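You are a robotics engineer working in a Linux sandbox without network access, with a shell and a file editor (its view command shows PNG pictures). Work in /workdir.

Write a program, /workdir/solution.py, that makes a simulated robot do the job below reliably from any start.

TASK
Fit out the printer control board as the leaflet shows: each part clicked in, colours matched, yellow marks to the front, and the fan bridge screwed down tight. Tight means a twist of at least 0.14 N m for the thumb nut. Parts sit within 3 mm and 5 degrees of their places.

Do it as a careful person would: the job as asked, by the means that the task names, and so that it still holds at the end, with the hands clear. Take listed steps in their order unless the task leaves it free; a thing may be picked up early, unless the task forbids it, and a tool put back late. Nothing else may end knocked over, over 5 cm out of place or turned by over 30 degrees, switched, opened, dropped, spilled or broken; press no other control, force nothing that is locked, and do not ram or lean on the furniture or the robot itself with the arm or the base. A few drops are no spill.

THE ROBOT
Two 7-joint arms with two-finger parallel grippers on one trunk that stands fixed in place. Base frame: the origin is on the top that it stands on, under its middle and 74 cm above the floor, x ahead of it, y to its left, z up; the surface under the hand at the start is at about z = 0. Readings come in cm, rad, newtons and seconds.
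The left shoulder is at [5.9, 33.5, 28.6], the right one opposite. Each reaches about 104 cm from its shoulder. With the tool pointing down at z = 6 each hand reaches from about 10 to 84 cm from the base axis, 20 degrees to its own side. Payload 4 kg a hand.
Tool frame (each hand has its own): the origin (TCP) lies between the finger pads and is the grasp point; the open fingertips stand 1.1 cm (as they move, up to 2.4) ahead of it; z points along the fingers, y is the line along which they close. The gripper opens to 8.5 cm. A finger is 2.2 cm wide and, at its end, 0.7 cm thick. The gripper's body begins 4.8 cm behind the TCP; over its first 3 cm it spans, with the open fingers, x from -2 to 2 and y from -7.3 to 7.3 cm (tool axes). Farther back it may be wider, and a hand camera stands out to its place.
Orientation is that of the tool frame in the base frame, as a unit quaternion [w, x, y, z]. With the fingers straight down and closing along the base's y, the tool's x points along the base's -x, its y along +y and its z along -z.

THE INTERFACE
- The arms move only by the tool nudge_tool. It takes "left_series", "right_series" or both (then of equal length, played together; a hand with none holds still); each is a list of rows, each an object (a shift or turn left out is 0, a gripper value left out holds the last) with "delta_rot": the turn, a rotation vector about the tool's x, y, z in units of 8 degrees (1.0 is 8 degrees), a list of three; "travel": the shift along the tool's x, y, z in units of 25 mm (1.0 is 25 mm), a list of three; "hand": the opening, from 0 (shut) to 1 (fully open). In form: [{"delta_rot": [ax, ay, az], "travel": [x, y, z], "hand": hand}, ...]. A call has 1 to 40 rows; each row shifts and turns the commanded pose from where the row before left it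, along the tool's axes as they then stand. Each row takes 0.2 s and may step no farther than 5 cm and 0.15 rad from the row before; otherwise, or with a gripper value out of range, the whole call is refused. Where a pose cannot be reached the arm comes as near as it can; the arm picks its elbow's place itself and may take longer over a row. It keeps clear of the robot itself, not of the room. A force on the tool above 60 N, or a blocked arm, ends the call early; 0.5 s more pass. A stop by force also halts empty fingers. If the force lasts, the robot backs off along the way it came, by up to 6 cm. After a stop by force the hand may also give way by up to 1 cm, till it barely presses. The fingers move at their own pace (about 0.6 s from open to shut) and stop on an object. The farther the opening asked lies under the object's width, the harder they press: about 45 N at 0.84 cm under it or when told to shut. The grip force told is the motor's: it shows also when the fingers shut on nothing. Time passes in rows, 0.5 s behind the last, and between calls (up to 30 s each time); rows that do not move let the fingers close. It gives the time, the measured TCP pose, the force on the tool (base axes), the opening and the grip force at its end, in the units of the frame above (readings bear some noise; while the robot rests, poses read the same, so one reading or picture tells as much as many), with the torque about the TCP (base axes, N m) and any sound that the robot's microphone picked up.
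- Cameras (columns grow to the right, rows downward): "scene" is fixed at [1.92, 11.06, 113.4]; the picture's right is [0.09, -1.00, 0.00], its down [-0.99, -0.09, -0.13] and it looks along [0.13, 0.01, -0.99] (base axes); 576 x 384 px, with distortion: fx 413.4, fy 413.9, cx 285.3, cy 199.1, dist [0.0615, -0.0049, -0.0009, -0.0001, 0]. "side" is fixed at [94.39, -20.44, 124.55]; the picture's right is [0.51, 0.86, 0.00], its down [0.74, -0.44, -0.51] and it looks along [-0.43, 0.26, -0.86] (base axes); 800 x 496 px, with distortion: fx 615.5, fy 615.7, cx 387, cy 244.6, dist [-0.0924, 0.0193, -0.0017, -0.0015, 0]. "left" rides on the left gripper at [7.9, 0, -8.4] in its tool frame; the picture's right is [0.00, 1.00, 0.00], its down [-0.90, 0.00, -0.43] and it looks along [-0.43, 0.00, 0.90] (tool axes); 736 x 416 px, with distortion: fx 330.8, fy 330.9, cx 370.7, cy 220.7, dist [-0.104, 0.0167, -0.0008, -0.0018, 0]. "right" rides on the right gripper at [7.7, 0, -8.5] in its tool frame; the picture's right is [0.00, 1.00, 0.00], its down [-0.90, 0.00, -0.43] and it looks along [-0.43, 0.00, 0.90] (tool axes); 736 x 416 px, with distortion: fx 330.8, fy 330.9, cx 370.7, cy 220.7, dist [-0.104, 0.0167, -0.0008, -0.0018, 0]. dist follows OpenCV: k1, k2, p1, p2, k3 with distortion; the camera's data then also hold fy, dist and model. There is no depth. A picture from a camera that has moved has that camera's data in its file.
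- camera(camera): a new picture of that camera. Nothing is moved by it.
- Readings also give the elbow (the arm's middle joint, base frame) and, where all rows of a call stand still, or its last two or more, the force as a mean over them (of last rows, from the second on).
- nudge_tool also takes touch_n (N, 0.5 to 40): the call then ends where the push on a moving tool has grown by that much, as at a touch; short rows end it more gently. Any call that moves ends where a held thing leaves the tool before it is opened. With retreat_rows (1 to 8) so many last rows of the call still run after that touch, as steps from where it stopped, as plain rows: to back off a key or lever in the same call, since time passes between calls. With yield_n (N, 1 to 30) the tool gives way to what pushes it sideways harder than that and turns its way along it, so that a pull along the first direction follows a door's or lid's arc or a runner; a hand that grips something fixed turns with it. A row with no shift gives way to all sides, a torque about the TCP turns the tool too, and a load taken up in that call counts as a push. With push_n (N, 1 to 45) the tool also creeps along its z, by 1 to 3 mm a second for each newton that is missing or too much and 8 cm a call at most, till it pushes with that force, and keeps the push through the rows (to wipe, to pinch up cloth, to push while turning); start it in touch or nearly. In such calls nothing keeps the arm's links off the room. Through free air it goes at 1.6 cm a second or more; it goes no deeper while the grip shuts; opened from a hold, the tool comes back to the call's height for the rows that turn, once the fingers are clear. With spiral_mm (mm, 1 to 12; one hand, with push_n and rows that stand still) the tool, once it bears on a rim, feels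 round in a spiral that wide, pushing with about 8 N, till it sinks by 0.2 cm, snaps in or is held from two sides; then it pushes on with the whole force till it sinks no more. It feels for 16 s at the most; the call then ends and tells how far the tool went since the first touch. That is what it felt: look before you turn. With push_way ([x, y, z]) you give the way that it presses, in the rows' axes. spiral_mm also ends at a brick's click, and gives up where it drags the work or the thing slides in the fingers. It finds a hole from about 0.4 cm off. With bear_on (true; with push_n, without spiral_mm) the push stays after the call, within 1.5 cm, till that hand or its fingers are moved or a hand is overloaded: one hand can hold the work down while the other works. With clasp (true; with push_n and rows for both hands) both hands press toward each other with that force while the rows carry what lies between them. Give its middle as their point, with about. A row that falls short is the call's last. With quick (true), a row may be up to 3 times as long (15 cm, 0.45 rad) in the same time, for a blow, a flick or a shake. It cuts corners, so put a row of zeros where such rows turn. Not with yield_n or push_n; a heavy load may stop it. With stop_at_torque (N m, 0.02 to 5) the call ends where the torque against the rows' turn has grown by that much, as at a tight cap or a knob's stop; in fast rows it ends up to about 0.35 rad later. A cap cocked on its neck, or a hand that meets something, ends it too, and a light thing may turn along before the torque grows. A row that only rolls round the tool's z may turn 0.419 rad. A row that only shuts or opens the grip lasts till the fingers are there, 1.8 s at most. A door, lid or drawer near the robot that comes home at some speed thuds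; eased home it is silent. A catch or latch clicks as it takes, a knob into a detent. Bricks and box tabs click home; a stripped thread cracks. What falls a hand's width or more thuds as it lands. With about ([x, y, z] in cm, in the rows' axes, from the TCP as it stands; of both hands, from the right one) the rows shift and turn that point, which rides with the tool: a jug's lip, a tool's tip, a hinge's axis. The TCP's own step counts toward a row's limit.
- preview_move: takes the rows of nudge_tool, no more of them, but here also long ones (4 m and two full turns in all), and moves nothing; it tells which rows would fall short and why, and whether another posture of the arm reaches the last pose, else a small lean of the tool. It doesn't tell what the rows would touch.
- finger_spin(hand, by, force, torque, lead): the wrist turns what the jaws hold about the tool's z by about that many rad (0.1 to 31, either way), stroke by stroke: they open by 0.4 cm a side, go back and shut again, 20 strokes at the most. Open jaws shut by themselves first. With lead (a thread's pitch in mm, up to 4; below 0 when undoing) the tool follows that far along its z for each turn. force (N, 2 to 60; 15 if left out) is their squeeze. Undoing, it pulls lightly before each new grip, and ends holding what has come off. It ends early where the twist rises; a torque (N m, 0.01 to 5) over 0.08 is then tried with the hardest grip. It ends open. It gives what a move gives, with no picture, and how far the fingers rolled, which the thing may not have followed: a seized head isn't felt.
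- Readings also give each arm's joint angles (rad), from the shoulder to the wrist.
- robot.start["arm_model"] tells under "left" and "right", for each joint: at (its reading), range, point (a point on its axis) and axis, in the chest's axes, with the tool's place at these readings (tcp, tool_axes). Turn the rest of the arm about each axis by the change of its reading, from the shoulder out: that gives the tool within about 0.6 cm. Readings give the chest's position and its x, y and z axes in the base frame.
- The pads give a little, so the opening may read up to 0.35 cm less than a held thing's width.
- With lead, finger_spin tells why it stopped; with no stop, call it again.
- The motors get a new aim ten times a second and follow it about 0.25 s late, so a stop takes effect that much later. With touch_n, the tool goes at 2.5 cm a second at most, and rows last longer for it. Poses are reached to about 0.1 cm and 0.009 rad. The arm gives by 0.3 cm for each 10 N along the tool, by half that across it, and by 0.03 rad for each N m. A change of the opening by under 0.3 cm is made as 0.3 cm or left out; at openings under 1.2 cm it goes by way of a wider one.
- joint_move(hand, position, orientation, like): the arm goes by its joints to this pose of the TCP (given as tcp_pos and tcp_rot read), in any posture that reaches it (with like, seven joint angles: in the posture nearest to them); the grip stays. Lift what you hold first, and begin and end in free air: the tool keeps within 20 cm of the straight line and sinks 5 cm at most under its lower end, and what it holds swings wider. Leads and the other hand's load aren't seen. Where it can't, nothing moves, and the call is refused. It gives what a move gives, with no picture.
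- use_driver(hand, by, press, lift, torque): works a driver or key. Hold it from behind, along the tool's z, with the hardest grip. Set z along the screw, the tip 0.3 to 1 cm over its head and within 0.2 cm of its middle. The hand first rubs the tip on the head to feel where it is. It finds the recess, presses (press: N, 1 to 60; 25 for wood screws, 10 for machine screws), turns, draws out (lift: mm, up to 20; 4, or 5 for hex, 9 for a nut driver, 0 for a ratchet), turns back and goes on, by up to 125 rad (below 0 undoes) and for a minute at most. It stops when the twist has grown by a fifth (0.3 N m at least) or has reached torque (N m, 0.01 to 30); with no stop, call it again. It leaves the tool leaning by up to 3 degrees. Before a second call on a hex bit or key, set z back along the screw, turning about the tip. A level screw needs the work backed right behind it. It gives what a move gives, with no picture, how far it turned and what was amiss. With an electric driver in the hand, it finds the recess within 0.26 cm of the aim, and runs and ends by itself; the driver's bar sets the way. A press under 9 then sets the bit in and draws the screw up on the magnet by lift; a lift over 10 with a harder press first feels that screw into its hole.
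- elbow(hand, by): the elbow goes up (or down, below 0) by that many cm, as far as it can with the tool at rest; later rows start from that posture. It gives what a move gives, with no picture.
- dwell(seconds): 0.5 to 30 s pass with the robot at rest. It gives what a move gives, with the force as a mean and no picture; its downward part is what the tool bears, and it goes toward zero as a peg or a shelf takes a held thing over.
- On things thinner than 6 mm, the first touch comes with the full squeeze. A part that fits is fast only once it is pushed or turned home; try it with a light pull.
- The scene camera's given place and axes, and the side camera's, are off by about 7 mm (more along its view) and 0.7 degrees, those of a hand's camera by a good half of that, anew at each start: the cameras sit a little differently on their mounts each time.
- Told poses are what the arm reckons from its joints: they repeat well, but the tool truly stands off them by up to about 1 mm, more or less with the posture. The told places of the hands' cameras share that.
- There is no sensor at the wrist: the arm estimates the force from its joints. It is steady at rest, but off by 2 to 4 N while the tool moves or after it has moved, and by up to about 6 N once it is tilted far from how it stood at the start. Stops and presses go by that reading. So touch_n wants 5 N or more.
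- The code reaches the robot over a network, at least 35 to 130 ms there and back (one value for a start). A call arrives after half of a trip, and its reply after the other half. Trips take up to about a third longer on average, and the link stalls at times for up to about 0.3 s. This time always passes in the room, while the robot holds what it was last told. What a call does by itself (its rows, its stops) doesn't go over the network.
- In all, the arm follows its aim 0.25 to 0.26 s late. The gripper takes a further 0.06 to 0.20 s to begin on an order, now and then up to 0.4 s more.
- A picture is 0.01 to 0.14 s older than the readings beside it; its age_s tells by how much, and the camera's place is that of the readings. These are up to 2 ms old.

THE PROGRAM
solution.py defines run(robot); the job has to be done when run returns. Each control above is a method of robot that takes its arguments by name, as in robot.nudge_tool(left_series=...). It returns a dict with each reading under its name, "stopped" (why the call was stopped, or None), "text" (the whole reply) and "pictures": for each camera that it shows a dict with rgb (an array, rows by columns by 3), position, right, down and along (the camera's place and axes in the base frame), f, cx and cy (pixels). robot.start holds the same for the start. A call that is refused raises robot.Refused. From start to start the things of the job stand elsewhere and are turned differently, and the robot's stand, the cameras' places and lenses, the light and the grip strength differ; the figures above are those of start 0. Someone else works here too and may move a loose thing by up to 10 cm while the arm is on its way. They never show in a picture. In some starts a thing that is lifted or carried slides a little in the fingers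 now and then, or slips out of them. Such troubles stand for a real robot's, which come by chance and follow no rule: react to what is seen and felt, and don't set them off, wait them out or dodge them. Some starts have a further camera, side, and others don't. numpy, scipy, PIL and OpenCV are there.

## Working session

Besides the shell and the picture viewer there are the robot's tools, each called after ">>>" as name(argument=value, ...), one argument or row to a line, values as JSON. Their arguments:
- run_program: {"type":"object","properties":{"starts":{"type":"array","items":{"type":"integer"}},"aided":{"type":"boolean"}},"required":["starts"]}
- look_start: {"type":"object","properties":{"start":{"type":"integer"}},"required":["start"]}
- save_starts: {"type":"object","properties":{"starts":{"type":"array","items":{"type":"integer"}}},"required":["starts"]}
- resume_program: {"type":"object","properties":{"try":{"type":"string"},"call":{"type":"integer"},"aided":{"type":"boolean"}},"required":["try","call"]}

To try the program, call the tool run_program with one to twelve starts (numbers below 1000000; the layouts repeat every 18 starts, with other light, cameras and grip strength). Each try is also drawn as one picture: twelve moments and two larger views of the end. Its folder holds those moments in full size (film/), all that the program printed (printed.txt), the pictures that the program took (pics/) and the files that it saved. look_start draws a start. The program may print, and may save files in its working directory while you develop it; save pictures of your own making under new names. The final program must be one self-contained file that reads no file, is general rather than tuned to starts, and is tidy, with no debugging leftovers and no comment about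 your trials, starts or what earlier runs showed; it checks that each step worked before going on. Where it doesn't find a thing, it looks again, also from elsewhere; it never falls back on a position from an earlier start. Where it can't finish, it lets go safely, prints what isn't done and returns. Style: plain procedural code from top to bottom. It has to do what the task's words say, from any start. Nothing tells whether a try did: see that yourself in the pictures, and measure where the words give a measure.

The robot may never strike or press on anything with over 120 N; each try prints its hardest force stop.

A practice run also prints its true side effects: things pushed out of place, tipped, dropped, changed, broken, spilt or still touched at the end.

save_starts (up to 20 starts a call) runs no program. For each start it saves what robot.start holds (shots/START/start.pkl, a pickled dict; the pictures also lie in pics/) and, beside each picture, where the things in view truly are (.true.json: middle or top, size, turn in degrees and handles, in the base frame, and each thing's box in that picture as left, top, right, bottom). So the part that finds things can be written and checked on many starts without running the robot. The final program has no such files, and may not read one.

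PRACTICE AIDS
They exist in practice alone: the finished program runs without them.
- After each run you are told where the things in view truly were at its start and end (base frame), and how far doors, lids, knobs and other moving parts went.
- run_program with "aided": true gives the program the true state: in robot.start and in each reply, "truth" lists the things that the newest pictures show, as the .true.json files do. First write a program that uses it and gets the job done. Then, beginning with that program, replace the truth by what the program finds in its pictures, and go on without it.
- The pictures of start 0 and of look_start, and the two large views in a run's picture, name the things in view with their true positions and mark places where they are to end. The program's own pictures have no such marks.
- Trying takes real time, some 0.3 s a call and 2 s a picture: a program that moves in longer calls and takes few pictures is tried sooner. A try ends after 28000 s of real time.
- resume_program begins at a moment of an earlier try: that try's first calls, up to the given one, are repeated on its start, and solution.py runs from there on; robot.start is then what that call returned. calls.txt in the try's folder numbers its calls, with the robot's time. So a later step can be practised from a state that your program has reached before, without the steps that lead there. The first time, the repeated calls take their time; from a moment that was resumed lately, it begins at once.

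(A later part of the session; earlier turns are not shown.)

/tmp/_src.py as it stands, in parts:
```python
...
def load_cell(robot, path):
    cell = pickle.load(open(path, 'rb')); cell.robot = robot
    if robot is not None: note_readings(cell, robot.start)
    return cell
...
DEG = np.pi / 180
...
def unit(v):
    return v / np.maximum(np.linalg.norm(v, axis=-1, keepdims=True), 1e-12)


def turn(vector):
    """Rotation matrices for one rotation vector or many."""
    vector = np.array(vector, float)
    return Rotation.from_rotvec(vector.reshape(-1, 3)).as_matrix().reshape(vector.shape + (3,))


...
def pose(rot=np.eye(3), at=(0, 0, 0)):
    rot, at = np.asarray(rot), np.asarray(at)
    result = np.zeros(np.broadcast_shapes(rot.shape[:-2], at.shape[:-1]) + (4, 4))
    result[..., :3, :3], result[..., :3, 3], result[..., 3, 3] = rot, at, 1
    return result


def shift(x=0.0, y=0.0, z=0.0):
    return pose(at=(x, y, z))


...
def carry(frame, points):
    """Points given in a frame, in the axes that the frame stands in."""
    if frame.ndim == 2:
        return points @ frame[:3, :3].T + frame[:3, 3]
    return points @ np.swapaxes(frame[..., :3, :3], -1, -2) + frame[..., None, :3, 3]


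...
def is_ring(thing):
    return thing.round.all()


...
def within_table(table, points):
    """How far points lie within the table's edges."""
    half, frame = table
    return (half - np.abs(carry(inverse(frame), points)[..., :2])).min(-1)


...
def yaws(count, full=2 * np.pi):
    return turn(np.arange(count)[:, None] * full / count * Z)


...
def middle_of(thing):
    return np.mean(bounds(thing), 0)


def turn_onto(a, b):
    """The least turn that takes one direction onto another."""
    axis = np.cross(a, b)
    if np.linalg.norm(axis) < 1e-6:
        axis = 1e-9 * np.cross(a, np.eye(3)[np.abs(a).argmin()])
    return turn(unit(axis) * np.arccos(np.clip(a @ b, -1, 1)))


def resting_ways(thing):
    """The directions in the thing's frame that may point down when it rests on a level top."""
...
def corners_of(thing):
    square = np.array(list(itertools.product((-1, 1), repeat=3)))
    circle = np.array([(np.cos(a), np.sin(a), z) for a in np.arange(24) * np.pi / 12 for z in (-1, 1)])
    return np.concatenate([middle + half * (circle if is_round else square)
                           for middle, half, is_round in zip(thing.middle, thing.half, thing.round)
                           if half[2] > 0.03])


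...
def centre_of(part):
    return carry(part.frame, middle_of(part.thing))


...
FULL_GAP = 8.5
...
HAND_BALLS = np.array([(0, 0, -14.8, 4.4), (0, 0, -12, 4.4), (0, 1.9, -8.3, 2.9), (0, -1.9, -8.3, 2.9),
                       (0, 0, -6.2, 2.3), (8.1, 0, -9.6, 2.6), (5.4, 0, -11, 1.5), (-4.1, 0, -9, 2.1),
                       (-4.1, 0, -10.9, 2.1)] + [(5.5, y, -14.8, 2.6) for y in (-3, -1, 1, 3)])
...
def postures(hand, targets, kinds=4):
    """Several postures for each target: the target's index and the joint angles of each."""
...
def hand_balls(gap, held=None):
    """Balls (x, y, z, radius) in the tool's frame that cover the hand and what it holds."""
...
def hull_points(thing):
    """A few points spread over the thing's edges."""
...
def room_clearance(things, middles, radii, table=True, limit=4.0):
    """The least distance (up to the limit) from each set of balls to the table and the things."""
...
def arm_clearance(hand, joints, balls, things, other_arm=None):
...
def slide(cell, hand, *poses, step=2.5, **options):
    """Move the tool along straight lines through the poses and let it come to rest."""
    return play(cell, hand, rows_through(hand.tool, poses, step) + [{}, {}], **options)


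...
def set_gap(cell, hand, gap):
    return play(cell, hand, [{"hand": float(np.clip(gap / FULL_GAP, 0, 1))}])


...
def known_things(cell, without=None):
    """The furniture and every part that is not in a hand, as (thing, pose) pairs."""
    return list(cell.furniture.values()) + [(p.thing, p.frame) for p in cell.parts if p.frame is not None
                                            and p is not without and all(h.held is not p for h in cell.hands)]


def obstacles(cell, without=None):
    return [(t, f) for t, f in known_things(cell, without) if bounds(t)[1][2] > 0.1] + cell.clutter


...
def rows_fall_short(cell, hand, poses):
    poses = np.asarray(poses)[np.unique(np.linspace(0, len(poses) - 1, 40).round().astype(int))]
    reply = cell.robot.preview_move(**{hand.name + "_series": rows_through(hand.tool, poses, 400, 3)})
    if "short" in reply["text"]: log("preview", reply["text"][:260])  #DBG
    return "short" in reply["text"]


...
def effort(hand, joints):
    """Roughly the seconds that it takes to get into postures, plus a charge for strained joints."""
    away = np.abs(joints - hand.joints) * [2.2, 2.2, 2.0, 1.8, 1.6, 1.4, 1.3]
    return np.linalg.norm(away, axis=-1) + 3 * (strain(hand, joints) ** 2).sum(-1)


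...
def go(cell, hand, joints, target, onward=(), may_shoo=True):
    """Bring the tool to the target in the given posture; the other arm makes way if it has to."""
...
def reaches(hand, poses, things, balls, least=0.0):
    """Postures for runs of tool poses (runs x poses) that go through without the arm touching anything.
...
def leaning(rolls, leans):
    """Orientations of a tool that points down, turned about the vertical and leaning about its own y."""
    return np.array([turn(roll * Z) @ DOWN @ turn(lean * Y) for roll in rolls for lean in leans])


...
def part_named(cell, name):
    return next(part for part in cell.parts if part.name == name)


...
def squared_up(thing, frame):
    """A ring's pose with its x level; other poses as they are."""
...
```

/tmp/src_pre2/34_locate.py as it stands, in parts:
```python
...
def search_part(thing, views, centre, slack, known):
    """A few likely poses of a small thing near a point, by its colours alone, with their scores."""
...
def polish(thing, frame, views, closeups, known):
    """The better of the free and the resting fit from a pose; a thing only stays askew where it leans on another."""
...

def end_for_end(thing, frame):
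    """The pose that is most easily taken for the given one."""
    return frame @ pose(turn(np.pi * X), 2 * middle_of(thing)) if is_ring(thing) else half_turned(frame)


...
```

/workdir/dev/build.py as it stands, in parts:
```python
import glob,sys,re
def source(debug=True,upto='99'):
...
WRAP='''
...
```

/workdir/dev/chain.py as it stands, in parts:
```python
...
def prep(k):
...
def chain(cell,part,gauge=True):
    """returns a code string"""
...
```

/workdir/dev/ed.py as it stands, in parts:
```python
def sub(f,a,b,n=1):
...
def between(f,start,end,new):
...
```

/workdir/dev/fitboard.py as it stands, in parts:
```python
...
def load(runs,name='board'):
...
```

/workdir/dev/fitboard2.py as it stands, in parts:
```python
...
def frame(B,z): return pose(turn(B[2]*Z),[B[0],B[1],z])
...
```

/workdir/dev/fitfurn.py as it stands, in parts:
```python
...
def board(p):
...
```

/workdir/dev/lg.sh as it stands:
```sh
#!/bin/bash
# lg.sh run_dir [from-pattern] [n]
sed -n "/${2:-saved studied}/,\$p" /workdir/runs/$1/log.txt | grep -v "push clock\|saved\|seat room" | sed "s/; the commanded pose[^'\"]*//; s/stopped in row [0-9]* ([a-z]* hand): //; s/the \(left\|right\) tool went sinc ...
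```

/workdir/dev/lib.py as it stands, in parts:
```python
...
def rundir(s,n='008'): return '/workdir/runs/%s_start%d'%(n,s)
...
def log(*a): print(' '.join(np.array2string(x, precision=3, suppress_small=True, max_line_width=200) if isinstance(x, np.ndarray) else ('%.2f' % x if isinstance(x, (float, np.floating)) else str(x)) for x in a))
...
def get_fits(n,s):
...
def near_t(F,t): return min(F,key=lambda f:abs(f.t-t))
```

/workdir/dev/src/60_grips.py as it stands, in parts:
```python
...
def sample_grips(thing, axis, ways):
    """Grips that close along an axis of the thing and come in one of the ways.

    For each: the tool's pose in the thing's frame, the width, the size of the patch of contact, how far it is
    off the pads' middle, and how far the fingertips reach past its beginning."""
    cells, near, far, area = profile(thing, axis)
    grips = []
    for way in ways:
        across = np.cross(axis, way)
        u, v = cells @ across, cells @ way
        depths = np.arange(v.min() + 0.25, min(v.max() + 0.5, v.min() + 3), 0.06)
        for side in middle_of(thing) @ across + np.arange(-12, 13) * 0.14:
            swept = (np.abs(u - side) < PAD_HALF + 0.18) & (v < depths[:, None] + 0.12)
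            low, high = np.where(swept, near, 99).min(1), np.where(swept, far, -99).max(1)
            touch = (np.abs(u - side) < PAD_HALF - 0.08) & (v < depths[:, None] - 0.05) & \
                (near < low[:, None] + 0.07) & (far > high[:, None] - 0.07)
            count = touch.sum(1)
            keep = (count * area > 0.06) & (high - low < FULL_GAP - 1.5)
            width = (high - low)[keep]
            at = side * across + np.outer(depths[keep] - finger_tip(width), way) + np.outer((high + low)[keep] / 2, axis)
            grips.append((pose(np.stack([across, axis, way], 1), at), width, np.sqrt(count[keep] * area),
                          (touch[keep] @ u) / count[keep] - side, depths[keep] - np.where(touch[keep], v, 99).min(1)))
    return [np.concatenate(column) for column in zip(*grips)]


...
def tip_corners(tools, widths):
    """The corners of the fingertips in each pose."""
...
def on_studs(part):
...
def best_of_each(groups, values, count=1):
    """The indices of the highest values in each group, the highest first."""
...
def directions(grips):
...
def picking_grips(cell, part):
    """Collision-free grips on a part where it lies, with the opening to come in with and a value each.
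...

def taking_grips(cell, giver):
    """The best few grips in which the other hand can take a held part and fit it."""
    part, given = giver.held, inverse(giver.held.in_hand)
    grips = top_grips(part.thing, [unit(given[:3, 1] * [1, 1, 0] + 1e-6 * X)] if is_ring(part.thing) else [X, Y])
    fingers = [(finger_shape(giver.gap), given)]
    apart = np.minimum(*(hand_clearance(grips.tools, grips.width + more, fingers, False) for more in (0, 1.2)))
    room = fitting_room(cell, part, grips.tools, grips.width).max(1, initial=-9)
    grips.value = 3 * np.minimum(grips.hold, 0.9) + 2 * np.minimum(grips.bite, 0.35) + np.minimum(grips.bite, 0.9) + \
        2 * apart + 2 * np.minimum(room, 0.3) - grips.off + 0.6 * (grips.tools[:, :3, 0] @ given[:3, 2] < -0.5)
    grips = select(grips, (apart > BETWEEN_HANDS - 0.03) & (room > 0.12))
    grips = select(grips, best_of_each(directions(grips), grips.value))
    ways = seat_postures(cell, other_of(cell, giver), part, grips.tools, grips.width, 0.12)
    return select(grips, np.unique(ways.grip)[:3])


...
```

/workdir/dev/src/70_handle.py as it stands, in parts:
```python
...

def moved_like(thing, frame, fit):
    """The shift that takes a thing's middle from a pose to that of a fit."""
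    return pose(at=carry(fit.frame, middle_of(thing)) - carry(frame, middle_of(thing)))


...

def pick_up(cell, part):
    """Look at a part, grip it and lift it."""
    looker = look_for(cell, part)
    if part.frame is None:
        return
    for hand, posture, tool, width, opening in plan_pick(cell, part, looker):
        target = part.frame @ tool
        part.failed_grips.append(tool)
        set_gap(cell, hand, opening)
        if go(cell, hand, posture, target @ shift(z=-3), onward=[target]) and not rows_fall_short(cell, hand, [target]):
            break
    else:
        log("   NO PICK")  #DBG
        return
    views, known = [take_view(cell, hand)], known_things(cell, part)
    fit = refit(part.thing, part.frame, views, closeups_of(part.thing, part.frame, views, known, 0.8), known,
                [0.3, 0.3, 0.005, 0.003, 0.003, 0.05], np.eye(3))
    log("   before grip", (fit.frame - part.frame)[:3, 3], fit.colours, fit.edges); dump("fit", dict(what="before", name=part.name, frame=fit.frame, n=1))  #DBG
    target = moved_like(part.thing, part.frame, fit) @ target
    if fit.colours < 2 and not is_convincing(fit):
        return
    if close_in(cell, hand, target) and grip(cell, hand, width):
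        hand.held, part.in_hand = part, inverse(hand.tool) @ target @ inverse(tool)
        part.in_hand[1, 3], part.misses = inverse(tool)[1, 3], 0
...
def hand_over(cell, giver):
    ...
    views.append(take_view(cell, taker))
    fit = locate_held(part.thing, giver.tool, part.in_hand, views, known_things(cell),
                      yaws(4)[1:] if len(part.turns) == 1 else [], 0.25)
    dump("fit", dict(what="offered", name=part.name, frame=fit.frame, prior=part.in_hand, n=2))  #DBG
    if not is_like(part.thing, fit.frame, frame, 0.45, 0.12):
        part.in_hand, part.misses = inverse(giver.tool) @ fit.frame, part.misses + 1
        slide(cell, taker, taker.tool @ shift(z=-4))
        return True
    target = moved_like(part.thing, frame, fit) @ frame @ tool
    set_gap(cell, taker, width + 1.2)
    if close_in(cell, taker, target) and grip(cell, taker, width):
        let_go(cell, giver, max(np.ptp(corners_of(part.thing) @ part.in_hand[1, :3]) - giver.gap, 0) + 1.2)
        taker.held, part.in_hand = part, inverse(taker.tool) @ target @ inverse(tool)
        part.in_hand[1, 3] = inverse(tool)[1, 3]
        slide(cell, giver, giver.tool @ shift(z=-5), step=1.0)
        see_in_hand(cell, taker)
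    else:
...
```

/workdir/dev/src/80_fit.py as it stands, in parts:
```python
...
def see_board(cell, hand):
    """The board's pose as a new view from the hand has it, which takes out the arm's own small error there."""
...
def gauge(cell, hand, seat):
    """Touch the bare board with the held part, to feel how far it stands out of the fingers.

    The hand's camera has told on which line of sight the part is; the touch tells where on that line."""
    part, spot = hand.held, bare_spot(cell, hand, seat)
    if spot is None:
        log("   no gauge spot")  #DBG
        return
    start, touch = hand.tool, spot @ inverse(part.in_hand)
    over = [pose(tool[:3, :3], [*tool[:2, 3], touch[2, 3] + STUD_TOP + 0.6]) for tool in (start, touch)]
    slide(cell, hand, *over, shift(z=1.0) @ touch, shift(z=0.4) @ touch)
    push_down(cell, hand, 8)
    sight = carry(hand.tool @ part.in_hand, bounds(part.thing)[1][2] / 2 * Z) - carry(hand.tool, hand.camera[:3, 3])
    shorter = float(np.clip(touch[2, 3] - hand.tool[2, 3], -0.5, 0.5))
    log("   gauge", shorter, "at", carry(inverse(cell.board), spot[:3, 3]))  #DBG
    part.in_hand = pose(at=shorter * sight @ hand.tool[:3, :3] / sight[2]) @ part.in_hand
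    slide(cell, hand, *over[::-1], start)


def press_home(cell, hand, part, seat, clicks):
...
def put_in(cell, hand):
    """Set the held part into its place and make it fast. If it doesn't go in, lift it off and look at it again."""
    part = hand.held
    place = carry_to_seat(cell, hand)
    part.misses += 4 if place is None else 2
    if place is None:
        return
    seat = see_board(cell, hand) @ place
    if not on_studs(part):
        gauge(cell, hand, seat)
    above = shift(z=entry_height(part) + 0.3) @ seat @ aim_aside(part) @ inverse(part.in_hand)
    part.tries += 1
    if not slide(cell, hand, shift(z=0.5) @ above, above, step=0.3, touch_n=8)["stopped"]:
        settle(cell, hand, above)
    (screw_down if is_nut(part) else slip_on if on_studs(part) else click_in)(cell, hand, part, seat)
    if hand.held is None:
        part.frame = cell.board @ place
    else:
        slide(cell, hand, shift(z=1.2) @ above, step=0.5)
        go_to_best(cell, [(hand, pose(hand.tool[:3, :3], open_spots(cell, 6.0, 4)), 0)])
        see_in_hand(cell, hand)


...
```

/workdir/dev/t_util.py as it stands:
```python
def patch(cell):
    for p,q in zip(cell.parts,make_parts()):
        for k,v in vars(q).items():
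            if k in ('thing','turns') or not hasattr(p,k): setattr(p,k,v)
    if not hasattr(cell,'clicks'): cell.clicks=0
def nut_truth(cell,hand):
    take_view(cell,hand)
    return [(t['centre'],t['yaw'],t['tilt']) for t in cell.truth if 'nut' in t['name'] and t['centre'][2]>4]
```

```bash
cd /workdir/dev; W=190 ./lg.sh 017_start99 "==== blue fuse" 110 | grep -v "      push\|reply {'went" 
```

```text
[ 726] ==== blue fuse
[ 730] looked right 2 [27.35 8.67 0.58] tilt 56.27 colours 3.19 edges 0.45
[ 730] pick plan right value 5.95 hold 0.61 bite 1.09 direct 3.81 pass 0.00 w 1.91 2.41 lean 42.04 jaw [1. 0. 0.] way [ 0. -0.25 -0.97] 8
[ 742] before grip [ 0.07 -0.09 -0. ] 3.13 0.45
[ 746] reply {'stopped': "the force on the tool changed by as much as was asked's line, as far along as the tool got"}
[ 746] touched [ 0.05 0.06 -0.74] [0.8 0.3 2.6]
[ 758] looked left 2 [27.26 8.62 0.54] tilt 55.31 colours 2.10 edges 0.49
[ 758] pick plan left value 3.79 hold 0.50 bite 1.14 direct 0.00 pass 0.00 w 1.91 3.01 lean 27.09 jaw [-1. -0. -0.] way [ 0. 0.47 -0.88] 8
[ 767] before grip [ 0.08 -0. -0. ] 3.89 0.45
[ 774] grip left 1.89 for 1.91
[ 776] in hand [-0.04 0. 0. ] [ 0.03 -0.06 -0.03] colours 4.19 edges 0.37 [5.44 4.81]
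[ 776] hand-over plan bite [] w [] [] 0
[ 784] set down [41.04 25.03 1.28]
[ 790] looked left 2 [41.15 25.01 0.21] tilt 86.68 colours 2.25 edges 0.52
[ 790] pick plan left value 4.48 hold 0.32 bite 0.31 direct 0.00 pass 2.09 w 1.85 2.95 lean 0.00 jaw [-1. -0. -0.] way [ 0. 1. -0.06] 8
[ 799] before grip [-0.09 0.02 0. ] 2.15 0.50
[ 806] grip left 1.92 for 1.85
[ 808] in hand [-0.22 -0. -0. ] [-0.02 -0.05 0.01] colours 1.70 edges 0.25 [2.78 2.04]
[ 808] hand-over plan bite [0.43 0.43 0.49] w [0.51 0.51 1.91] [4.92 4.92 4.18] 13 [32.01 32.02 5.7 ] tip z [0. 0. 0.85] jaw [ 0. -1. 0.]
[ 818] offered [-0.07 0.06 0.04] [-0.9 0.39 0.04] colours 1.70 edges 0.35 [2.93 2.61]
[ 827] grip right 0.44 for 0.51
[ 830] in hand [-0.02 -0.01 0. ] [ 0. -0.12 -0.04] colours 0.92 edges 0.47 [2.33 1.75]
[ 834] board seen [0.12 0.04 0. ] [-0. 0. 0.29] 0.35
[ 838] push 8 {} sank 1.23 [-0.7 -1.6 8.3]
[ 838] gauge 0.50 at [-7.1 -3.1 0.64]
[ 846] push 7 {} sank 0.53 [ 0.8 -1.4 5.7]
[ 848] push 13 {} sank 0.00 [ 0.8 -3.4 11.7]
[ 849] push 19 {} sank 0.00 [-0.4 -5.8 19.3]
[ 851] push 26 {} sank 0.12 [-1.6 -5.9 26.4]
[ 852] push 33 {} sank 0.12 [-2.5 -6. 32.7]
[ 852] sunk to [-0.12 0.17 0.16] of 0.64 clicks 0
[ 856] in hand [-0.21 -0.01 -0. ] [-0.01 0.05 -0.04] colours 0.68 edges 0.54 [2.19 1.15]
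[ 858] board seen [0.08 0.04 0. ] [-0. 0. 0.26] 0.41
[ 862] push 8 {} sank 0.95 [-0.8 -1.1 7.5]
[ 862] gauge 0.50 at [-7.1 -3.1 0.64]
[ 868] push 7 {} sank 0.26 [ 0.8 -0.9 7.6]
[ 879] reply {'stopped': 'it sank and bears again, or is held from two sides', 'went': [-1.44, 0.69, -0.88]}
[ 880] push 13 {'spiral_mm': 2.5} sank 0.87 [ 0.6 -0.5 -1. ]
[ 882] push 13 {} sank 0.01 [-1.4 -4.1 13.8]
[ 884] push 19 {} sank 0.00 [-1.5 -5.9 19.4]
[ 885] push 26 {} sank 0.01 [-2.5 -6.7 26.5]
[ 887] push 33 {} sank 0.04 [-3.5 -8.6 33.4]
[ 887] sunk to [-0.96 -1.31 -0.27] of 0.64 clicks 0
[ 892] in hand [-0.13 -0. -0. ] [-0. 0.02 -0.02] colours 0.68 edges 0.23 [1.72 1.08]
[ 896] set down [23.06 13.06 0.88]
[ 903] looked right 2 [23.03 12.59 0.97] tilt 180.00 colours 1.36 edges 0.49
[ 903] pick plan right value 6.40 hold 0.70 bite 0.49 direct -0.00 pass 2.66 w 0.07 1.17 lean 0.00 jaw [0. 1. 0.] way [0. 0. 1.] 8
[ 908] before grip [-0.05 0.01 -0. ] 0.89 0.53
[ 913] grip right 0.08 for 0.07
[ 920] looked right 2 [22.96 12.61 0.97] tilt 180.00 colours 1.38 edges 0.57
[ 920] pick plan right value 6.10 hold 0.53 bite 0.43 direct -0.00 pass 2.66 w 0.07 1.17 lean 13.00 jaw [-0. -1. -0.] way [-0.22 0. 0.97] 8
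[ 927] before grip [-0.04 0. -0. ] 1.04 0.54
[ 934] grip right 0.08 for 0.07
[ 949] looked left 2 [22.88 12.66 0.97] tilt 180.00 colours 1.40 edges 0.55
[ 949] pick plan left value 5.61 hold 0.53 bite 0.43 direct -0.00 pass 2.36 w 0.07 1.17 lean 13.00 jaw [-0. -1. 0.] way [0.22 0. 0.97] 8
[ 966] before grip [0.03 0.04 0. ] 1.11 0.72
[ 972] grip left 0.08 for 0.07
[ 980] looked left 2 [22.82 12.66 0.97] tilt 180.00 colours 1.94 edges 0.46
[ 980] pick plan left value 5.26 hold 0.38 bite 0.37 direct -0.00 pass 2.66 w 0.07 1.17 lean 27.00 jaw [0. 1. 0.] way [0.45 0. 0.89] 8
[ 991] before grip [-0.06 -0.06 0. ] 1.00 0.55
[ 999] grip left 0.08 for 0.07
[1005] looked left 2 [22.72 12.6 0.97] tilt 180.00 colours 1.45 edges 0.55
[1005] pick plan left value 5.16 hold 0.42 bite 0.51 direct -0.00 pass 2.05 w 1.85 2.95 lean 0.00 jaw [-1. 0. -0.] way [0. 0. 1.] 8
[1012] before grip [-0.04 0.07 0. ] 1.77 0.48
[1020] grip left 1.85 for 1.85
[1022] in hand [ 0.17 -0. 0. ] [-0.01 0.09 0.02] colours 2.71 edges 0.02 [3.44 2.73]
[1022] hand-over plan bite [0.43 0.43 0.43] w [0.51 0.51 1.91] [4.85 4.85 3.43] 25 [ 40.86 -30.79 11.98] tip z [0. 0. 0.85] jaw [0. 1. 0.]
[1042] offered [0.07 0.18 0.28] [-0.11 0.27 0.54] colours 1.48 edges 0.60 [3.07 2.33]
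[1048] grip right 0.00 for 0.51
[1051] hand-over plan bite [0.43 0.43 0.43] w [0.51 0.51 1.91] [4.85 4.85 3.43] 25 [ 40.86 -30.79 11.98] tip z [0. 0. 0.85] jaw [0. 1. 0.]
[1058] offered [0.06 0.21 0.33] [ 0. 0.15 -0.07] colours 1.55 edges 0.59 [3.14 2.05]
[1066] grip right 0.00 for 0.51
[1069] hand-over plan bite [0.43 0.43 0.43] w [0.51 0.51 1.91] [4.85 4.85 3.43] 25 [ 40.86 -30.79 11.98] tip z [0. 0. 0.85] jaw [0. 1. 0.]
[1076] offered [0.07 0.09 0.15] [0.03 0.48 0.16] colours 1.46 edges 0.64 [3.12 2.2 ]
[1083] grip right 0.52 for 0.51
[1086] in hand [0.01 0.02 0. ] [ 0. -0.06 0.06] colours 1.14 edges 0.59 [2.73 2.27]
[1096] board seen [-0. 0.05 -0. ] [ 0. -0. 0.09] 0.55
[1100] push 8 {} sank 0.36 [ 0.8 -0.9 8. ]
[1100] gauge -0.08 at [-7.2 -3.1 0.64]
[1106] push 7 {} sank 0.39 [ 0.1 -0.6 6.8]
[1107] push 13 {} sank 0.06 [-0.1 -3.7 13.6]
[1109] reply {'heard': 'snap'}
[1109] push 19 {} sank 0.53 [ 1.3 -3.7 12.4]
[1109] sunk to [ 0.02 0.07 -0.05] of 0.64 clicks 1
[1118] push 20 {} sank 0.04 [-0.4 -3.2 19.3]
[1118] pressed [ 0.06 0. -0.09] [-0.4 -3.2 19.3] 1
[1120] ==== orange terminal block
[1125] looked right 2 [ 13.65 -12.48 0.7 ] tilt 90.00 colours 3.58 edges 0.50
[1125] pick plan left value 5.63 hold 0.61 bite 0.60 direct 0.00 pass 2.66 w 1.33 2.43 lean 0.00 jaw [-1. 0. -0.] way [0. 1. 0.] 8
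[1139] before grip [-0. 0.07 0. ] 3.30 0.37
[1146] grip left 1.33 for 1.33
[1148] in hand [0.01 0. 0. ] [ 0.01 2.26 -0.01] colours 2.40 edges 0.88 [3.4 3.71]
[1148] hand-over plan bite [0.91 0.91 0.91] w [1.51 1.51 1.4 ] [6.29 5.69 5.69] 25 [30.82 31.98 6.41] tip z [0. 0. 0.46] jaw [-1. -0. 0.]
[1166] offered [ 0.11 -0.04 0.04] [-179.89 0.92 3.66] colours 2.15 edges 0.92 [2.6 1.86 1.9 3.52 1.75]
[1168] hand-over plan bite [0.91 0.91 0.91] w [1.51 1.51 1.4 ] [6.29 5.69 5.69] 25 [30.81 32.06 6.25] tip z [0. 0. 0.46] jaw [1. 0. 0.]
[1174] offered [ 0.06 -0.02 0.06] [-0.27 -1.03 -0.14] colours 2.21 edges 0.92 [4.3 3.6 1.85 1.86 1.83]
[1181] grip right 1.52 for 1.51
[1184] in hand [ 0.04 -0. 0. ] [ 0.01 -0.32 -0.01] colours 2.25 edges 0.29 [3.39 2.61]
[1188] board seen [ 0.03 -0.04 0.01] [-0. -0. 0.09] 0.69
[1192] push 8 {} sank 0.51 [-1. -0.6 8.8]
[1192] gauge 0.10 at [ 5.7 -2.9 0.81]
[1198] push 7 {} sank 0.99 [-0.4 -1.7 10. ]
[1200] push 13 {} sank 0.01 [-0.6 -2.2 12.6]
[1201] reply {'heard': 'snap'}
[1201] push 19 {} sank 0.08 [-1.4 -3.4 17.9]
[1201] sunk to [0. 0.04 0.02] of 0.81 clicks 1
[1210] push 20 {} sank 0.01 [-1.3 -4.5 19.7]
[1210] pressed [-0. -0.05 -0.05] [-1.3 -4.5 19.7] 1
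[1212] ==== green terminal block
[1215] looked right 2 [ 28.36 -10.57 0.7 ] tilt 90.00 colours 3.23 edges 0.70
```

```bash
cd /workdir/dev; python3 mkfits.py 017 >/dev/null; cat show.py; python3 show.py 017:99:790,818,1042,1076
```

```text
from lib import *
ims=[];C={}
for a in sys.argv[1:]:
    n,s,ts=a.split(':'); F=get_fits(n,int(s))
    for t in ts.split(','):
        f=near_t(F,float(t))
        for v in f.views:
            im=overlay(v,f.thing,f.frame,out=300,step=.08 if 'bridge' not in f.name else .3); cv2.putText(im,'%s %d %s'%(s,f.t,f.what),(3,14),0,.5,(0,255,255),1); ims.append(im)
        if f.true: print(s,int(f.t),f.what,f.name,'err in tool',(f.views[-1].tool[:3,:3].T@(f.mid-f.true['centre'])).round(2),'tilt est %.0f true %d'%(tilt_of(f.frame),f.true['tilt']))
mont(ims,4,'/tmp/a.png',1)
99 790 looked blue fuse err in tool [-0.79  0.05  0.2 ] tilt est 87 true 87
99 818 offered blue fuse err in tool [-0.11 -0.08  0.83] tilt est 45 true 128
99 1041 offered blue fuse err in tool [ 0.18 -0.   -0.32] tilt est 89 true 90
99 1076 offered blue fuse err in tool [ 0.06 -0.03 -0.11] tilt est 90 true 90
```

View /tmp/a.png

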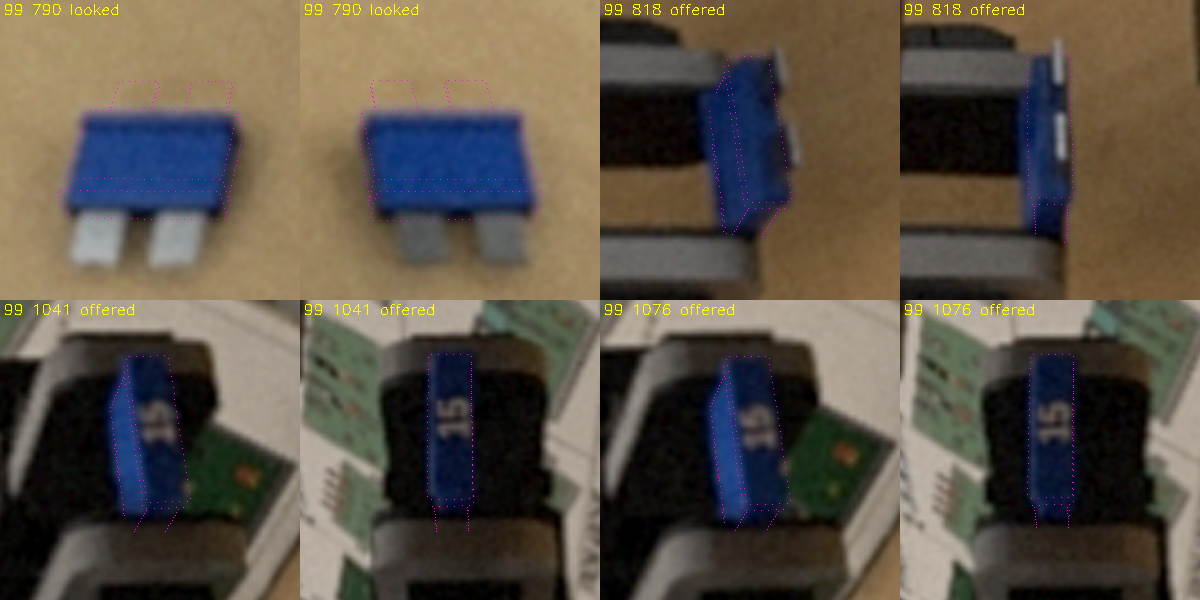

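```bash
cd /workdir/dev; cat mkfits.py | head -30; cat > /tmp/d3.py <<'E'
import sys; sys.path.insert(0,'/workdir/dev')
from lib import *
R=[]
for n,ss in (('014',range(90,99)),('017',(99,100))):
    for s in ss:
        F=get_fits(n,s)
        for k,f in enumerate(F):
            if f.what=='offered' and f.true:
                v=f.views[-1]; giver=v.hiders[1][1]
                pri=carry(giver@f.prior,middle_of(f.thing)); Rm=v.tool[:3,:3].T
                R.append(np.r_[Rm@(f.mid-f.true['centre']),Rm@(pri-f.true['centre'])])
R=np.array(R); ok=np.abs(R).max(1)<0.8; R=R[ok]; print(len(R),(~ok).sum())
print('mean',R.mean(0),'sd',R.std(0),'95%',np.percentile(np.abs(R),95,axis=0))
for w in (0,.3,.5,.7,1): E=w*R[:,:3]+(1-w)*R[:,3:]; print(w,np.sqrt((E**2).mean(0)),np.abs(E).max(0))
E
python3 /tmp/d3.py
```

```text
from lib import *
# collects all dumped fits with their views and truth into a compact set of files
def true_of(v,name,near):
    key=name.replace('left ','').replace('right ','')
    c=[t for t in (v.get('truth') or []) if key in t['name'] and 'rest' not in t['name']]
    return min(c,key=lambda t:np.linalg.norm(np.array(t['centre'])-near)) if c else None
n=sys.argv[1]; os.makedirs('/tmp/fits',exist_ok=True)
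for d in sorted(glob.glob('/workdir/runs/%s_start*'%n)):
    s=int(d.split('start')[-1]); parts={p.name:p for p in make_parts()}
    cell=load_cell(None,d+'/studied.pkl'); M={h.name:h.mount for h in cell.hands}
    V=[];out=[]
    with open(d+'/dump.pkl','rb') as f:
        while True:
            try: nm,c,x=pickle.load(f)
            except EOFError: break
            if nm=='view': V=(V+[x])[-3:]
            if nm=='fit':
                views=V[-x['n']:]; mid=carry(x['frame'],middle_of(parts[x['name']].thing))
                for v in views: v['mount']=M[v['hand']]
                out.append(dict(x,t=c,s=s,run=n,views=views,true=true_of(views[-1],x['name'],mid),mid=mid))
    pickle.dump(out,open('/tmp/fits/%s_%d.pkl'%(n,s),'wb'))
    pickle.dump([{k:v for k,v in o.items() if k!='views'}|{'tool':o['views'][-1]['tool'],'hand':o['views'][-1]['hand']} for o in out],open('/tmp/fits/%s_%d.small'%(n,s),'wb'))
116 1
mean [-0.049 -0.022 -0.021 -0.01  -0.005 -0.031] sd [0.089 0.073 0.091 0.061 0.068 0.11 ] 95% [0.197 0.147 0.163 0.121 0.161 0.214]
0 [0.062 0.069 0.114] [0.186 0.219 0.286]
0.3 [0.056 0.061 0.088] [0.17  0.171 0.207]
0.5 [0.063 0.06  0.078] [0.193 0.172 0.174]
0.7 [0.076 0.064 0.077] [0.251 0.21  0.231]
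1 [0.102 0.076 0.093] [0.338 0.265 0.315]
```

```bash
cd /workdir/dev; python3 - <<'E'
from ed import *
between('34_locate.py','def end_for_end(',None,'''def look_alikes(thing, frame):
    """The poses that are most easily taken for the given one: it is turned over about the middle of its body."""
    if is_ring(thing):
        return [frame @ pose(turn(np.pi * X), 2 * middle_of(thing))]
    body = thing.paint == thing.paint[0]
    centre = ((thing.middle - thing.half)[body].min(0) + (thing.middle + thing.half)[body].max(0)) / 2
    return [frame @ pose(rot, centre - rot @ centre) for rot in turn(np.pi * np.eye(3))]


def locate_part(thing, views, centre, slack, known, earlier):
    """The best fit of a small thing near a point, where it had an earlier pose."""
    guesses, closeups = search_part(thing, views, centre, slack, known)
    fits = [polish(thing, guess, views, closeups, known) for guess in guesses + [earlier]]
    best = max(fits, key=lambda fit: fit.value)
    fits += [polish(thing, guess, views, closeups, known) for guess in look_alikes(thing, best.frame)]
    return max(fits, key=lambda fit: fit.value)
''')
sub('70_handle.py','''def moved_like(thing, frame, fit):
    """The shift that takes a thing's middle from a pose to that of a fit."""
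    return pose(at=carry(fit.frame, middle_of(thing)) - carry(frame, middle_of(thing)))''','''def moved_like(thing, frame, fit, share=1.0):
    """The shift that takes a thing's middle from a pose to that of a fit, or a share of it."""
    return pose(at=share * (carry(fit.frame, middle_of(thing)) - carry(frame, middle_of(thing))))''')
sub('70_handle.py','target = moved_like(part.thing, frame, fit) @ frame @ tool','target = moved_like(part.thing, frame, fit, 0.55) @ frame @ tool')
sub('60_grips.py','keep = (count * area > 0.06) & (high - low < FULL_GAP - 1.5)','keep = (count * area > 0.06) & (high - low > 0.3) & (high - low < FULL_GAP - 1.5)')
sub('80_fit.py','''    The hand's camera has told on which line of sight the part is; the touch tells where on that line."""''','''    The hand's camera has told on which line of sight the part is; the touch tells where on that line.
    False if the part cannot be sitting in the fingers as it seemed to."""''')
sub('80_fit.py','''        log("   no gauge spot")  #DBG
        return
''','''        log("   no gauge spot")  #DBG
        return True
''')
sub('80_fit.py','''    shorter = float(np.clip(touch[2, 3] - hand.tool[2, 3], -0.5, 0.5))
''','''    shorter = touch[2, 3] - hand.tool[2, 3]
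''')
sub('80_fit.py','''    part.in_hand = pose(at=shorter * sight @ hand.tool[:3, :3] / sight[2]) @ part.in_hand
    slide(cell, hand, *over[::-1], start)
''','''    part.in_hand = pose(at=shorter * sight @ hand.tool[:3, :3] / sight[2]) @ part.in_hand
    slide(cell, hand, *over[::-1], shift(z=max(-shorter, 0)) @ start)
    return abs(shorter) < 0.55
''')
sub('80_fit.py','''    part.misses += 4 if place is None else 2
    if place is None:
        return
    seat = see_board(cell, hand) @ place
    if not on_studs(part):
        gauge(cell, hand, seat)
''','''    seat = None if place is None else see_board(cell, hand) @ place
    if seat is None or not (on_studs(part) or gauge(cell, hand, seat)):
        part.misses += 4
        return
''')
sub('80_fit.py','''    part.tries += 1
''','''    part.tries, part.misses = part.tries + 1, part.misses + 2
''')
E
cat > /tmp/d3.py <<'E'
import sys; sys.path.insert(0,'/workdir/dev')
from lib import *
import lib; lib.log=lambda *a:None
F=get_fits('017',99); f=near_t(F,790); cell=load_cell(None,rundir(99,'017')+'/after_6.pkl'); p=part_named(cell,'blue fuse')
known=known_things(cell,p)
g,cl=search_part(f.thing,f.views,f.mid,0.7,known)
for x in g+look_alikes(f.thing,f.frame):
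    ft=polish(f.thing,x,f.views,cl,known); print(carry(ft.frame,middle_of(f.thing)),ft.frame[:3,2].round(2),ft.colours,ft.edges,ft.value)
print(f.true)
R=[]
for n,ss in (('014',range(90,99)),('017',(99,100))):
    for s in ss:
        F=[Record(**o) for o in pickle.load(open('/tmp/fits/%s_%d.small'%(n,s),'rb'))]
        for k,f in enumerate(F):
            if f.what=='before' and f.true and F[k-1].what=='looked':
                Rm=f.tool[:3,:3].T
                R.append(np.r_[Rm@(f.mid-f.true['centre']),Rm@(F[k-1].mid-f.true['centre'])])
R=np.array(R); ok=np.abs(R).max(1)<0.6; R=R[ok]; print(len(R),(~ok).sum())
for w in (0,.3,.5,.7,1): E=w*R[:,:3]+(1-w)*R[:,3:]; print(w,np.sqrt((E**2).mean(0)),np.percentile(np.abs(E),97,axis=0))
E
python3 /tmp/d3.py
```

```text
[40.634 24.503  0.209] [0.71 0.7  0.06] 3.2686057794252212 0.7625745138931956 5.212467550265015
[40.634 24.502  0.209] [0.71 0.7  0.06] 3.266437293870631 0.7621868874420656 5.20971762503373
[40.634 24.503  0.209] [0.71 0.7  0.06] 3.269943024573815 0.7622915967308993 5.213380419670163
[40.634 24.502  0.209] [0.71 0.7  0.06] 3.268753095693328 0.7622730270523632 5.212162636271873
[41.147 25.011  0.209] [-0.71 -0.7   0.06] 2.4448952295080977 0.5195167574916267 4.024170365745538
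{'name': 'blue fuse', 'centre': [40.6, 24.4, 0.2], 'size': [1.9, 0.5, 2.0], 'yaw': 135.0, 'tilt': 87, 'foot_top_z': [-0.1, 0.5]}
243 7
0 [0.091 0.083 0.052] [0.198 0.201 0.11 ]
0.3 [0.094 0.076 0.053] [0.24  0.175 0.112]
0.5 [0.101 0.074 0.054] [0.269 0.166 0.127]
0.7 [0.11  0.074 0.056] [0.307 0.164 0.141]
1 [0.127 0.078 0.059] [0.349 0.179 0.16 ]
```

```bash
cd /workdir/dev; cat > chain2.py <<'E'
from chain import *
cell=prep(0); t0=time.time()
for k in map(int,sys.argv[1:]):
    for j,p in enumerate(cell.parts):
        p.frame=cell.board@p.place if j<k else None
    part=cell.parts[k]; o=[]
    for way in resting_ways(part.thing)[:: 1]:
        if is_ring(part.thing) and abs(way[2])<0.99 and any(abs(way[2]-w)<0.02 for w,_ in o): continue
        part.frame=squared_up(part.thing,pose(turn(0.6*Z)@turn_onto(way,-Z),np.array([33,32,(corners_of(part.thing)@way).max()])))
        part.failed_grips=[]
        o.append((way[2],'%s:%s'%(way.round(1).tolist(),chain(cell,part,False))))
    print(part.name,[x for _,x in o],'%.0f'%(time.time()-t0),flush=True)
E
export OMP_NUM_THREADS=1 OPENBLAS_NUM_THREADS=1
(timeout 560 python3 chain2.py 3 4 5 7 8 9 > /tmp/o1 2>&1 & timeout 560 python3 chain2.py 11 12 13 14 > /tmp/o2 2>&1; wait); cat /tmp/o1 /tmp/o2
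```

```text
white stepper driver ['[-0.0, -0.0, 1.0]:lh0.8^', '[0.0, -0.9, 0.5]:lh0.7', '[1.0, 0.0, 0.2]:lh0.8', '[-0.0, 1.0, 0.1]:lh0.8', '[-1.0, -0.0, 0.2]:lh0.8', '[-0.0, -0.0, -1.0]:l'] 13
relay ['[0.0, -1.0, 0.0]:lh0.8', '[1.0, -0.0, -0.0]:lh0.8', '[-1.0, -0.0, -0.0]:lh0.8', '[0.0, 1.0, -0.0]:lh0.8', '[-0.0, -0.0, 1.0]:lh0.7^', '[-0.0, -0.8, -0.6]:lDl', '[0.0, 0.8, -0.6]:l54', '[-0.0, -0.0, -1.0]:l'] 34
processor module ['[0.0, 0.0, -1.0]:l', '[-1.0, -0.0, -0.1]:lh0.5', '[1.0, -0.0, -0.1]:lDl', '[-0.0, 0.0, 1.0]:lh0.2^'] 45
blue fuse ['[1.0, 0.0, -0.0]:lh0.6', '[-0.0, -1.0, -0.1]:lh0.5', '[-1.0, 0.0, -0.0]:lh0.6', '[-0.0, 1.0, -0.1]:lh0.5', '[-0.0, -0.0, -1.0]:l', '[0.0, 0.0, 1.0]:lh0.5^'] 58
orange terminal block ['[0.0, -1.0, 0.0]:lh1.0', '[1.0, -0.0, -0.0]:lh1.0', '[-1.0, -0.0, -0.0]:lh1.0', '[0.0, 1.0, -0.0]:lh1.0', '[-0.0, -0.0, 1.0]:lh1.0^', '[-0.0, -0.9, -0.4]:lDl', '[0.0, 0.9, -0.4]:l55', '[-0.0, -0.0, -1.0]:l'] 77
green terminal block ['[0.0, -1.0, 0.0]:lh1.0', '[1.0, -0.0, -0.0]:lh1.0', '[-1.0, -0.0, -0.0]:lh1.0', '[0.0, 1.0, -0.0]:lh1.0', '[-0.0, -0.0, 1.0]:lh1.0^', '[-0.0, -0.9, -0.4]:lDr', '[0.0, 0.9, -0.4]:l55', '[-0.0, -0.0, -1.0]:l'] 98
right spacer ['[1.0, -0.1, -0.0]:lh0.0', '[-0.0, -0.0, 1.0]:l', '[0.0, -0.0, -1.0]:l'] 25
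fan bridge ['[0.0, -0.0, -1.0]:l', '[-0.0, -0.0, 1.0]:lDrDlDL', '[0.0, -1.0, 0.2]:lDrDrDL', '[-0.0, 1.0, 0.2]:lDrDlDL'] 41
left thumb nut ['[0.1, -1.0, -0.0]:lh0.8', '[0.0, 0.0, 1.0]:lh0.7^', '[-0.0, -0.0, -1.0]:l'] 50
right thumb nut ['[0.1, -1.0, -0.0]:lh0.8', '[0.0, 0.0, 1.0]:lh0.7^', '[-0.0, -0.0, -1.0]:l'] 59
```

```bash
cd /workdir/dev; cat > /tmp/d4.py <<'E'
import sys; sys.path.insert(0,'/workdir/dev')
from chain import *
cell=prep(1); part=cell.parts[2]
print(part.frame.round(2), cell.hands[0].points[0], cell.board[:3,3])
print([ (p.name,centre_of(p).round(1)) for p in cell.parts if np.linalg.norm(centre_of(p)-centre_of(part))<12])
g=picking_grips(cell,part); print(len(g.value))
b=best_of_each(directions(g),g.value)
for k in b:
    t=part.frame@g.tools[k]
    r=[]
    for h in cell.hands:
        i,j=postures(h,t[None]); r.append(arm_clearance(h,j,HAND_BALLS,obstacles(cell,part)).round(1) if len(i) else None)
    print(g.tools[k][:3,1].round(1),'way',t[:3,2].round(2),'x',t[:3,0].round(1),'%.1f'%g.value[k],r)
E
python3 /tmp/d4.py; W=200 ./lg.sh 014_start91 "==== blue step" 14
```

```text
[[ 0.22  0.21  0.95  8.77]
 [ 0.05 -0.98  0.2  26.28]
 [ 0.97  0.   -0.23  0.83]
 [ 0.    0.    0.    1.  ]] [ 5.99 33.01 15.76] [25.304 19.055  1.608]
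[('purple stepper driver', array([17.2, 33.9,  0.7])), ('blue stepper driver', array([ 9.3, 26.4,  0.7])), ('red fuse', array([ 7.9, 19.7,  0.2])), ('left thumb nut', array([15.5, 24.8,  0.7]))]
3
[ 0. -1. -0.] way [-0.8  -0.17 -0.57] x [-0.6 -0.1  0.8] 0.6 [array([0.2, 0.2, 0.2, 0.2]), array([0.2, 0.2, 0.2])]
[ 523] ==== blue stepper driver
[ 527] looked left 2 [ 9.28 26.4 0.71] tilt 103.09 colours 2.95 edges 0.73
[ 527] NO PICK
[ 534] looked left 2 [ 9.28 26.4 0.71] tilt 103.09 colours 2.87 edges 0.75
[ 534] NO PICK
[ 542] looked left 2 [ 9.29 26.39 0.71] tilt 103.09 colours 2.91 edges 0.74
[ 542] NO PICK
[ 550] looked left 2 [ 9.27 26.39 0.71] tilt 103.09 colours 2.99 edges 0.69
[ 550] NO PICK
[ 557] looked left 2 [ 9.28 26.38 0.71] tilt 103.09 colours 2.86 edges 0.72
[ 557] NO PICK
[ 564] looked left 2 [ 9.29 26.4 0.71] tilt 103.09 colours 2.81 edges 0.70
[ 564] NO PICK
[ 571] looked left 2 [ 9.27 26.41 0.71] tilt 103.09 colours 2.99 edges 0.74
```

```bash
cd /workdir/dev; python3 - <<'E'
from ed import *
sub('60_grips.py','def taking_grips(','''def plan_shove(cell, part):
    """The best ways to push a part toward the open with the shut fingertips, as (hand, posture, tool poses)."""
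    things, centre = obstacles(cell, part), centre_of(part)
    hull, balls = carry(part.frame, hull_points(part.thing)), hand_balls(0.0)
    rots = leaning(np.arange(12) * np.pi / 6, np.array([0, 25, -25, 45, -45]) * DEG)
    tips = tip_corners(pose(rots), np.zeros(len(rots)))
    level = pose(rots, (centre - tips.mean(1)) * [1, 1, 0] + np.outer(hull[:, 2].min() + 0.18 - tips[..., 2].min(1), Z))
    runs, values = [], []
    for way in yaws(16)[:, :, 0]:
        lane = hull + np.arange(1, 7)[:, None, None] * way + 0.3 * Z
        behind = ((hull - centre) @ way).min() - np.ptp(tips @ way, axis=1) / 2 - 0.5
        starts = pose(at=np.outer(behind, way)) @ level
        run = np.stack([pose(at=step) @ starts for step in (3 * Z, 0 * Z, 3 * way, 6.5 * way)], 1)
        rooms = [room_clearance(things + [(part.thing, part.frame)] * (k < 2), carry(run[:, k], balls[:, :3]),
                                balls[:, 3], False, 1.0) for k in range(4)]
        room, goal = np.min(rooms, 0), centre + 6 * way
        free = room_clearance(things, goal + np.array([[0.5 * Z], [10 * Z]]), np.zeros(1), False, 14.0)
        value = min(free[0], 4) + 0.5 * free[1] - 20 * max(0.1 - room_clearance(things, lane, 0 * hull[:, 0]).min(), 0)
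        if within_table(cell.table, goal) > 6:
            runs += list(run[room > 0.08])
            values += list(value + 2 * room[room > 0.08] + 1.5 * -rots[room > 0.08, 2, 2])
    best, choices = np.argsort(values)[::-1][:150], []
    runs, values = np.array(runs).reshape(-1, 4, 4, 4)[best], np.array(values)[best]
    for hand in cell.hands:
        index, joints = reaches(hand, runs, things, HAND_BALLS, 0.5)
        worths = values[index] - 0.06 * effort(hand, joints) + cell.random.uniform(0, 0.2 * cell.setbacks, len(index))
        choices += [(worths[k], hand, joints[k], runs[index[k]]) for k in best_of_each(index, worths)[:4]]
    log("   shove plan", len(runs), [(round(c[0], 1), c[1].name) for c in choices])  #DBG
    return [choice[1:] for choice in sorted(choices, key=lambda choice: -choice[0])]


def taking_grips(''')
sub('70_handle.py','def pick_up(','''def shove(cell, part):
    """Push a part that cannot be gripped where it lies a little way toward the open."""
    for hand, posture, (above, start, _, end) in plan_shove(cell, part):
        set_gap(cell, hand, 0)
        if go(cell, hand, posture, above, onward=[start, end]) and not rows_fall_short(cell, hand, [start, end]):
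            if not slide(cell, hand, start, step=0.4, touch_n=9)["stopped"]:
                slide(cell, hand, end, step=0.5, touch_n=10)
                way = unit((end - start)[:3, 3])
                part.frame = pose(at=way * max((hand.tool - start)[:3, 3] @ way - 0.5, 0)) @ part.frame
            part.failed_grips = []
            log("   shoved to", centre_of(part))  #DBG
            slide(cell, hand, shift(z=3) @ hand.tool @ shift(z=-0.5), step=1.0)
            return


def pick_up(''')
sub('70_handle.py','''        log("   NO PICK")  #DBG
        return
''','''        log("   NO PICK")  #DBG
        shove(cell, part)
        return
''')
E
cat > /tmp/d4.py <<'E'
import sys; sys.path.insert(0,'/workdir/dev')
from chain import *
cell=prep(1); part=cell.parts[2]; cell.parts[0].frame=None
t=time.time()
for h,j,r in plan_shove(cell,part): print(h.name,r[1][:3,3],'way',r[1][:3,2].round(2),'x',r[1][:3,0].round(1),'to',(r[3]-r[1])[:3,3].round(1))
print(time.time()-t)
E
python3 /tmp/d4.py
```

```text
left [13.326 26.605  2.657] way [-0.61  0.35 -0.71] x [-0.6  0.4  0.7] to [-6.  -2.5  0. ]
left [12.929 28.331  2.657] way [-0.71  0.   -0.71] x [-0.7  0.   0.7] to [-4.6 -4.6  0. ]
left [12.582 27.363  2.657] way [-0.61  0.35 -0.71] x [-0.6  0.4  0.7] to [-4.6 -4.6  0. ]
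left [12.489 25.894  2.657] way [-0.35  0.61 -0.71] x [-0.4  0.6  0.7] to [-6.  -2.5  0. ]
right [ 7.139 22.542  2.657] way [ 0.    0.71 -0.71] x [-0.  -0.7 -0.7] to [4.6 4.6 0. ]
1.4701080322265625
```

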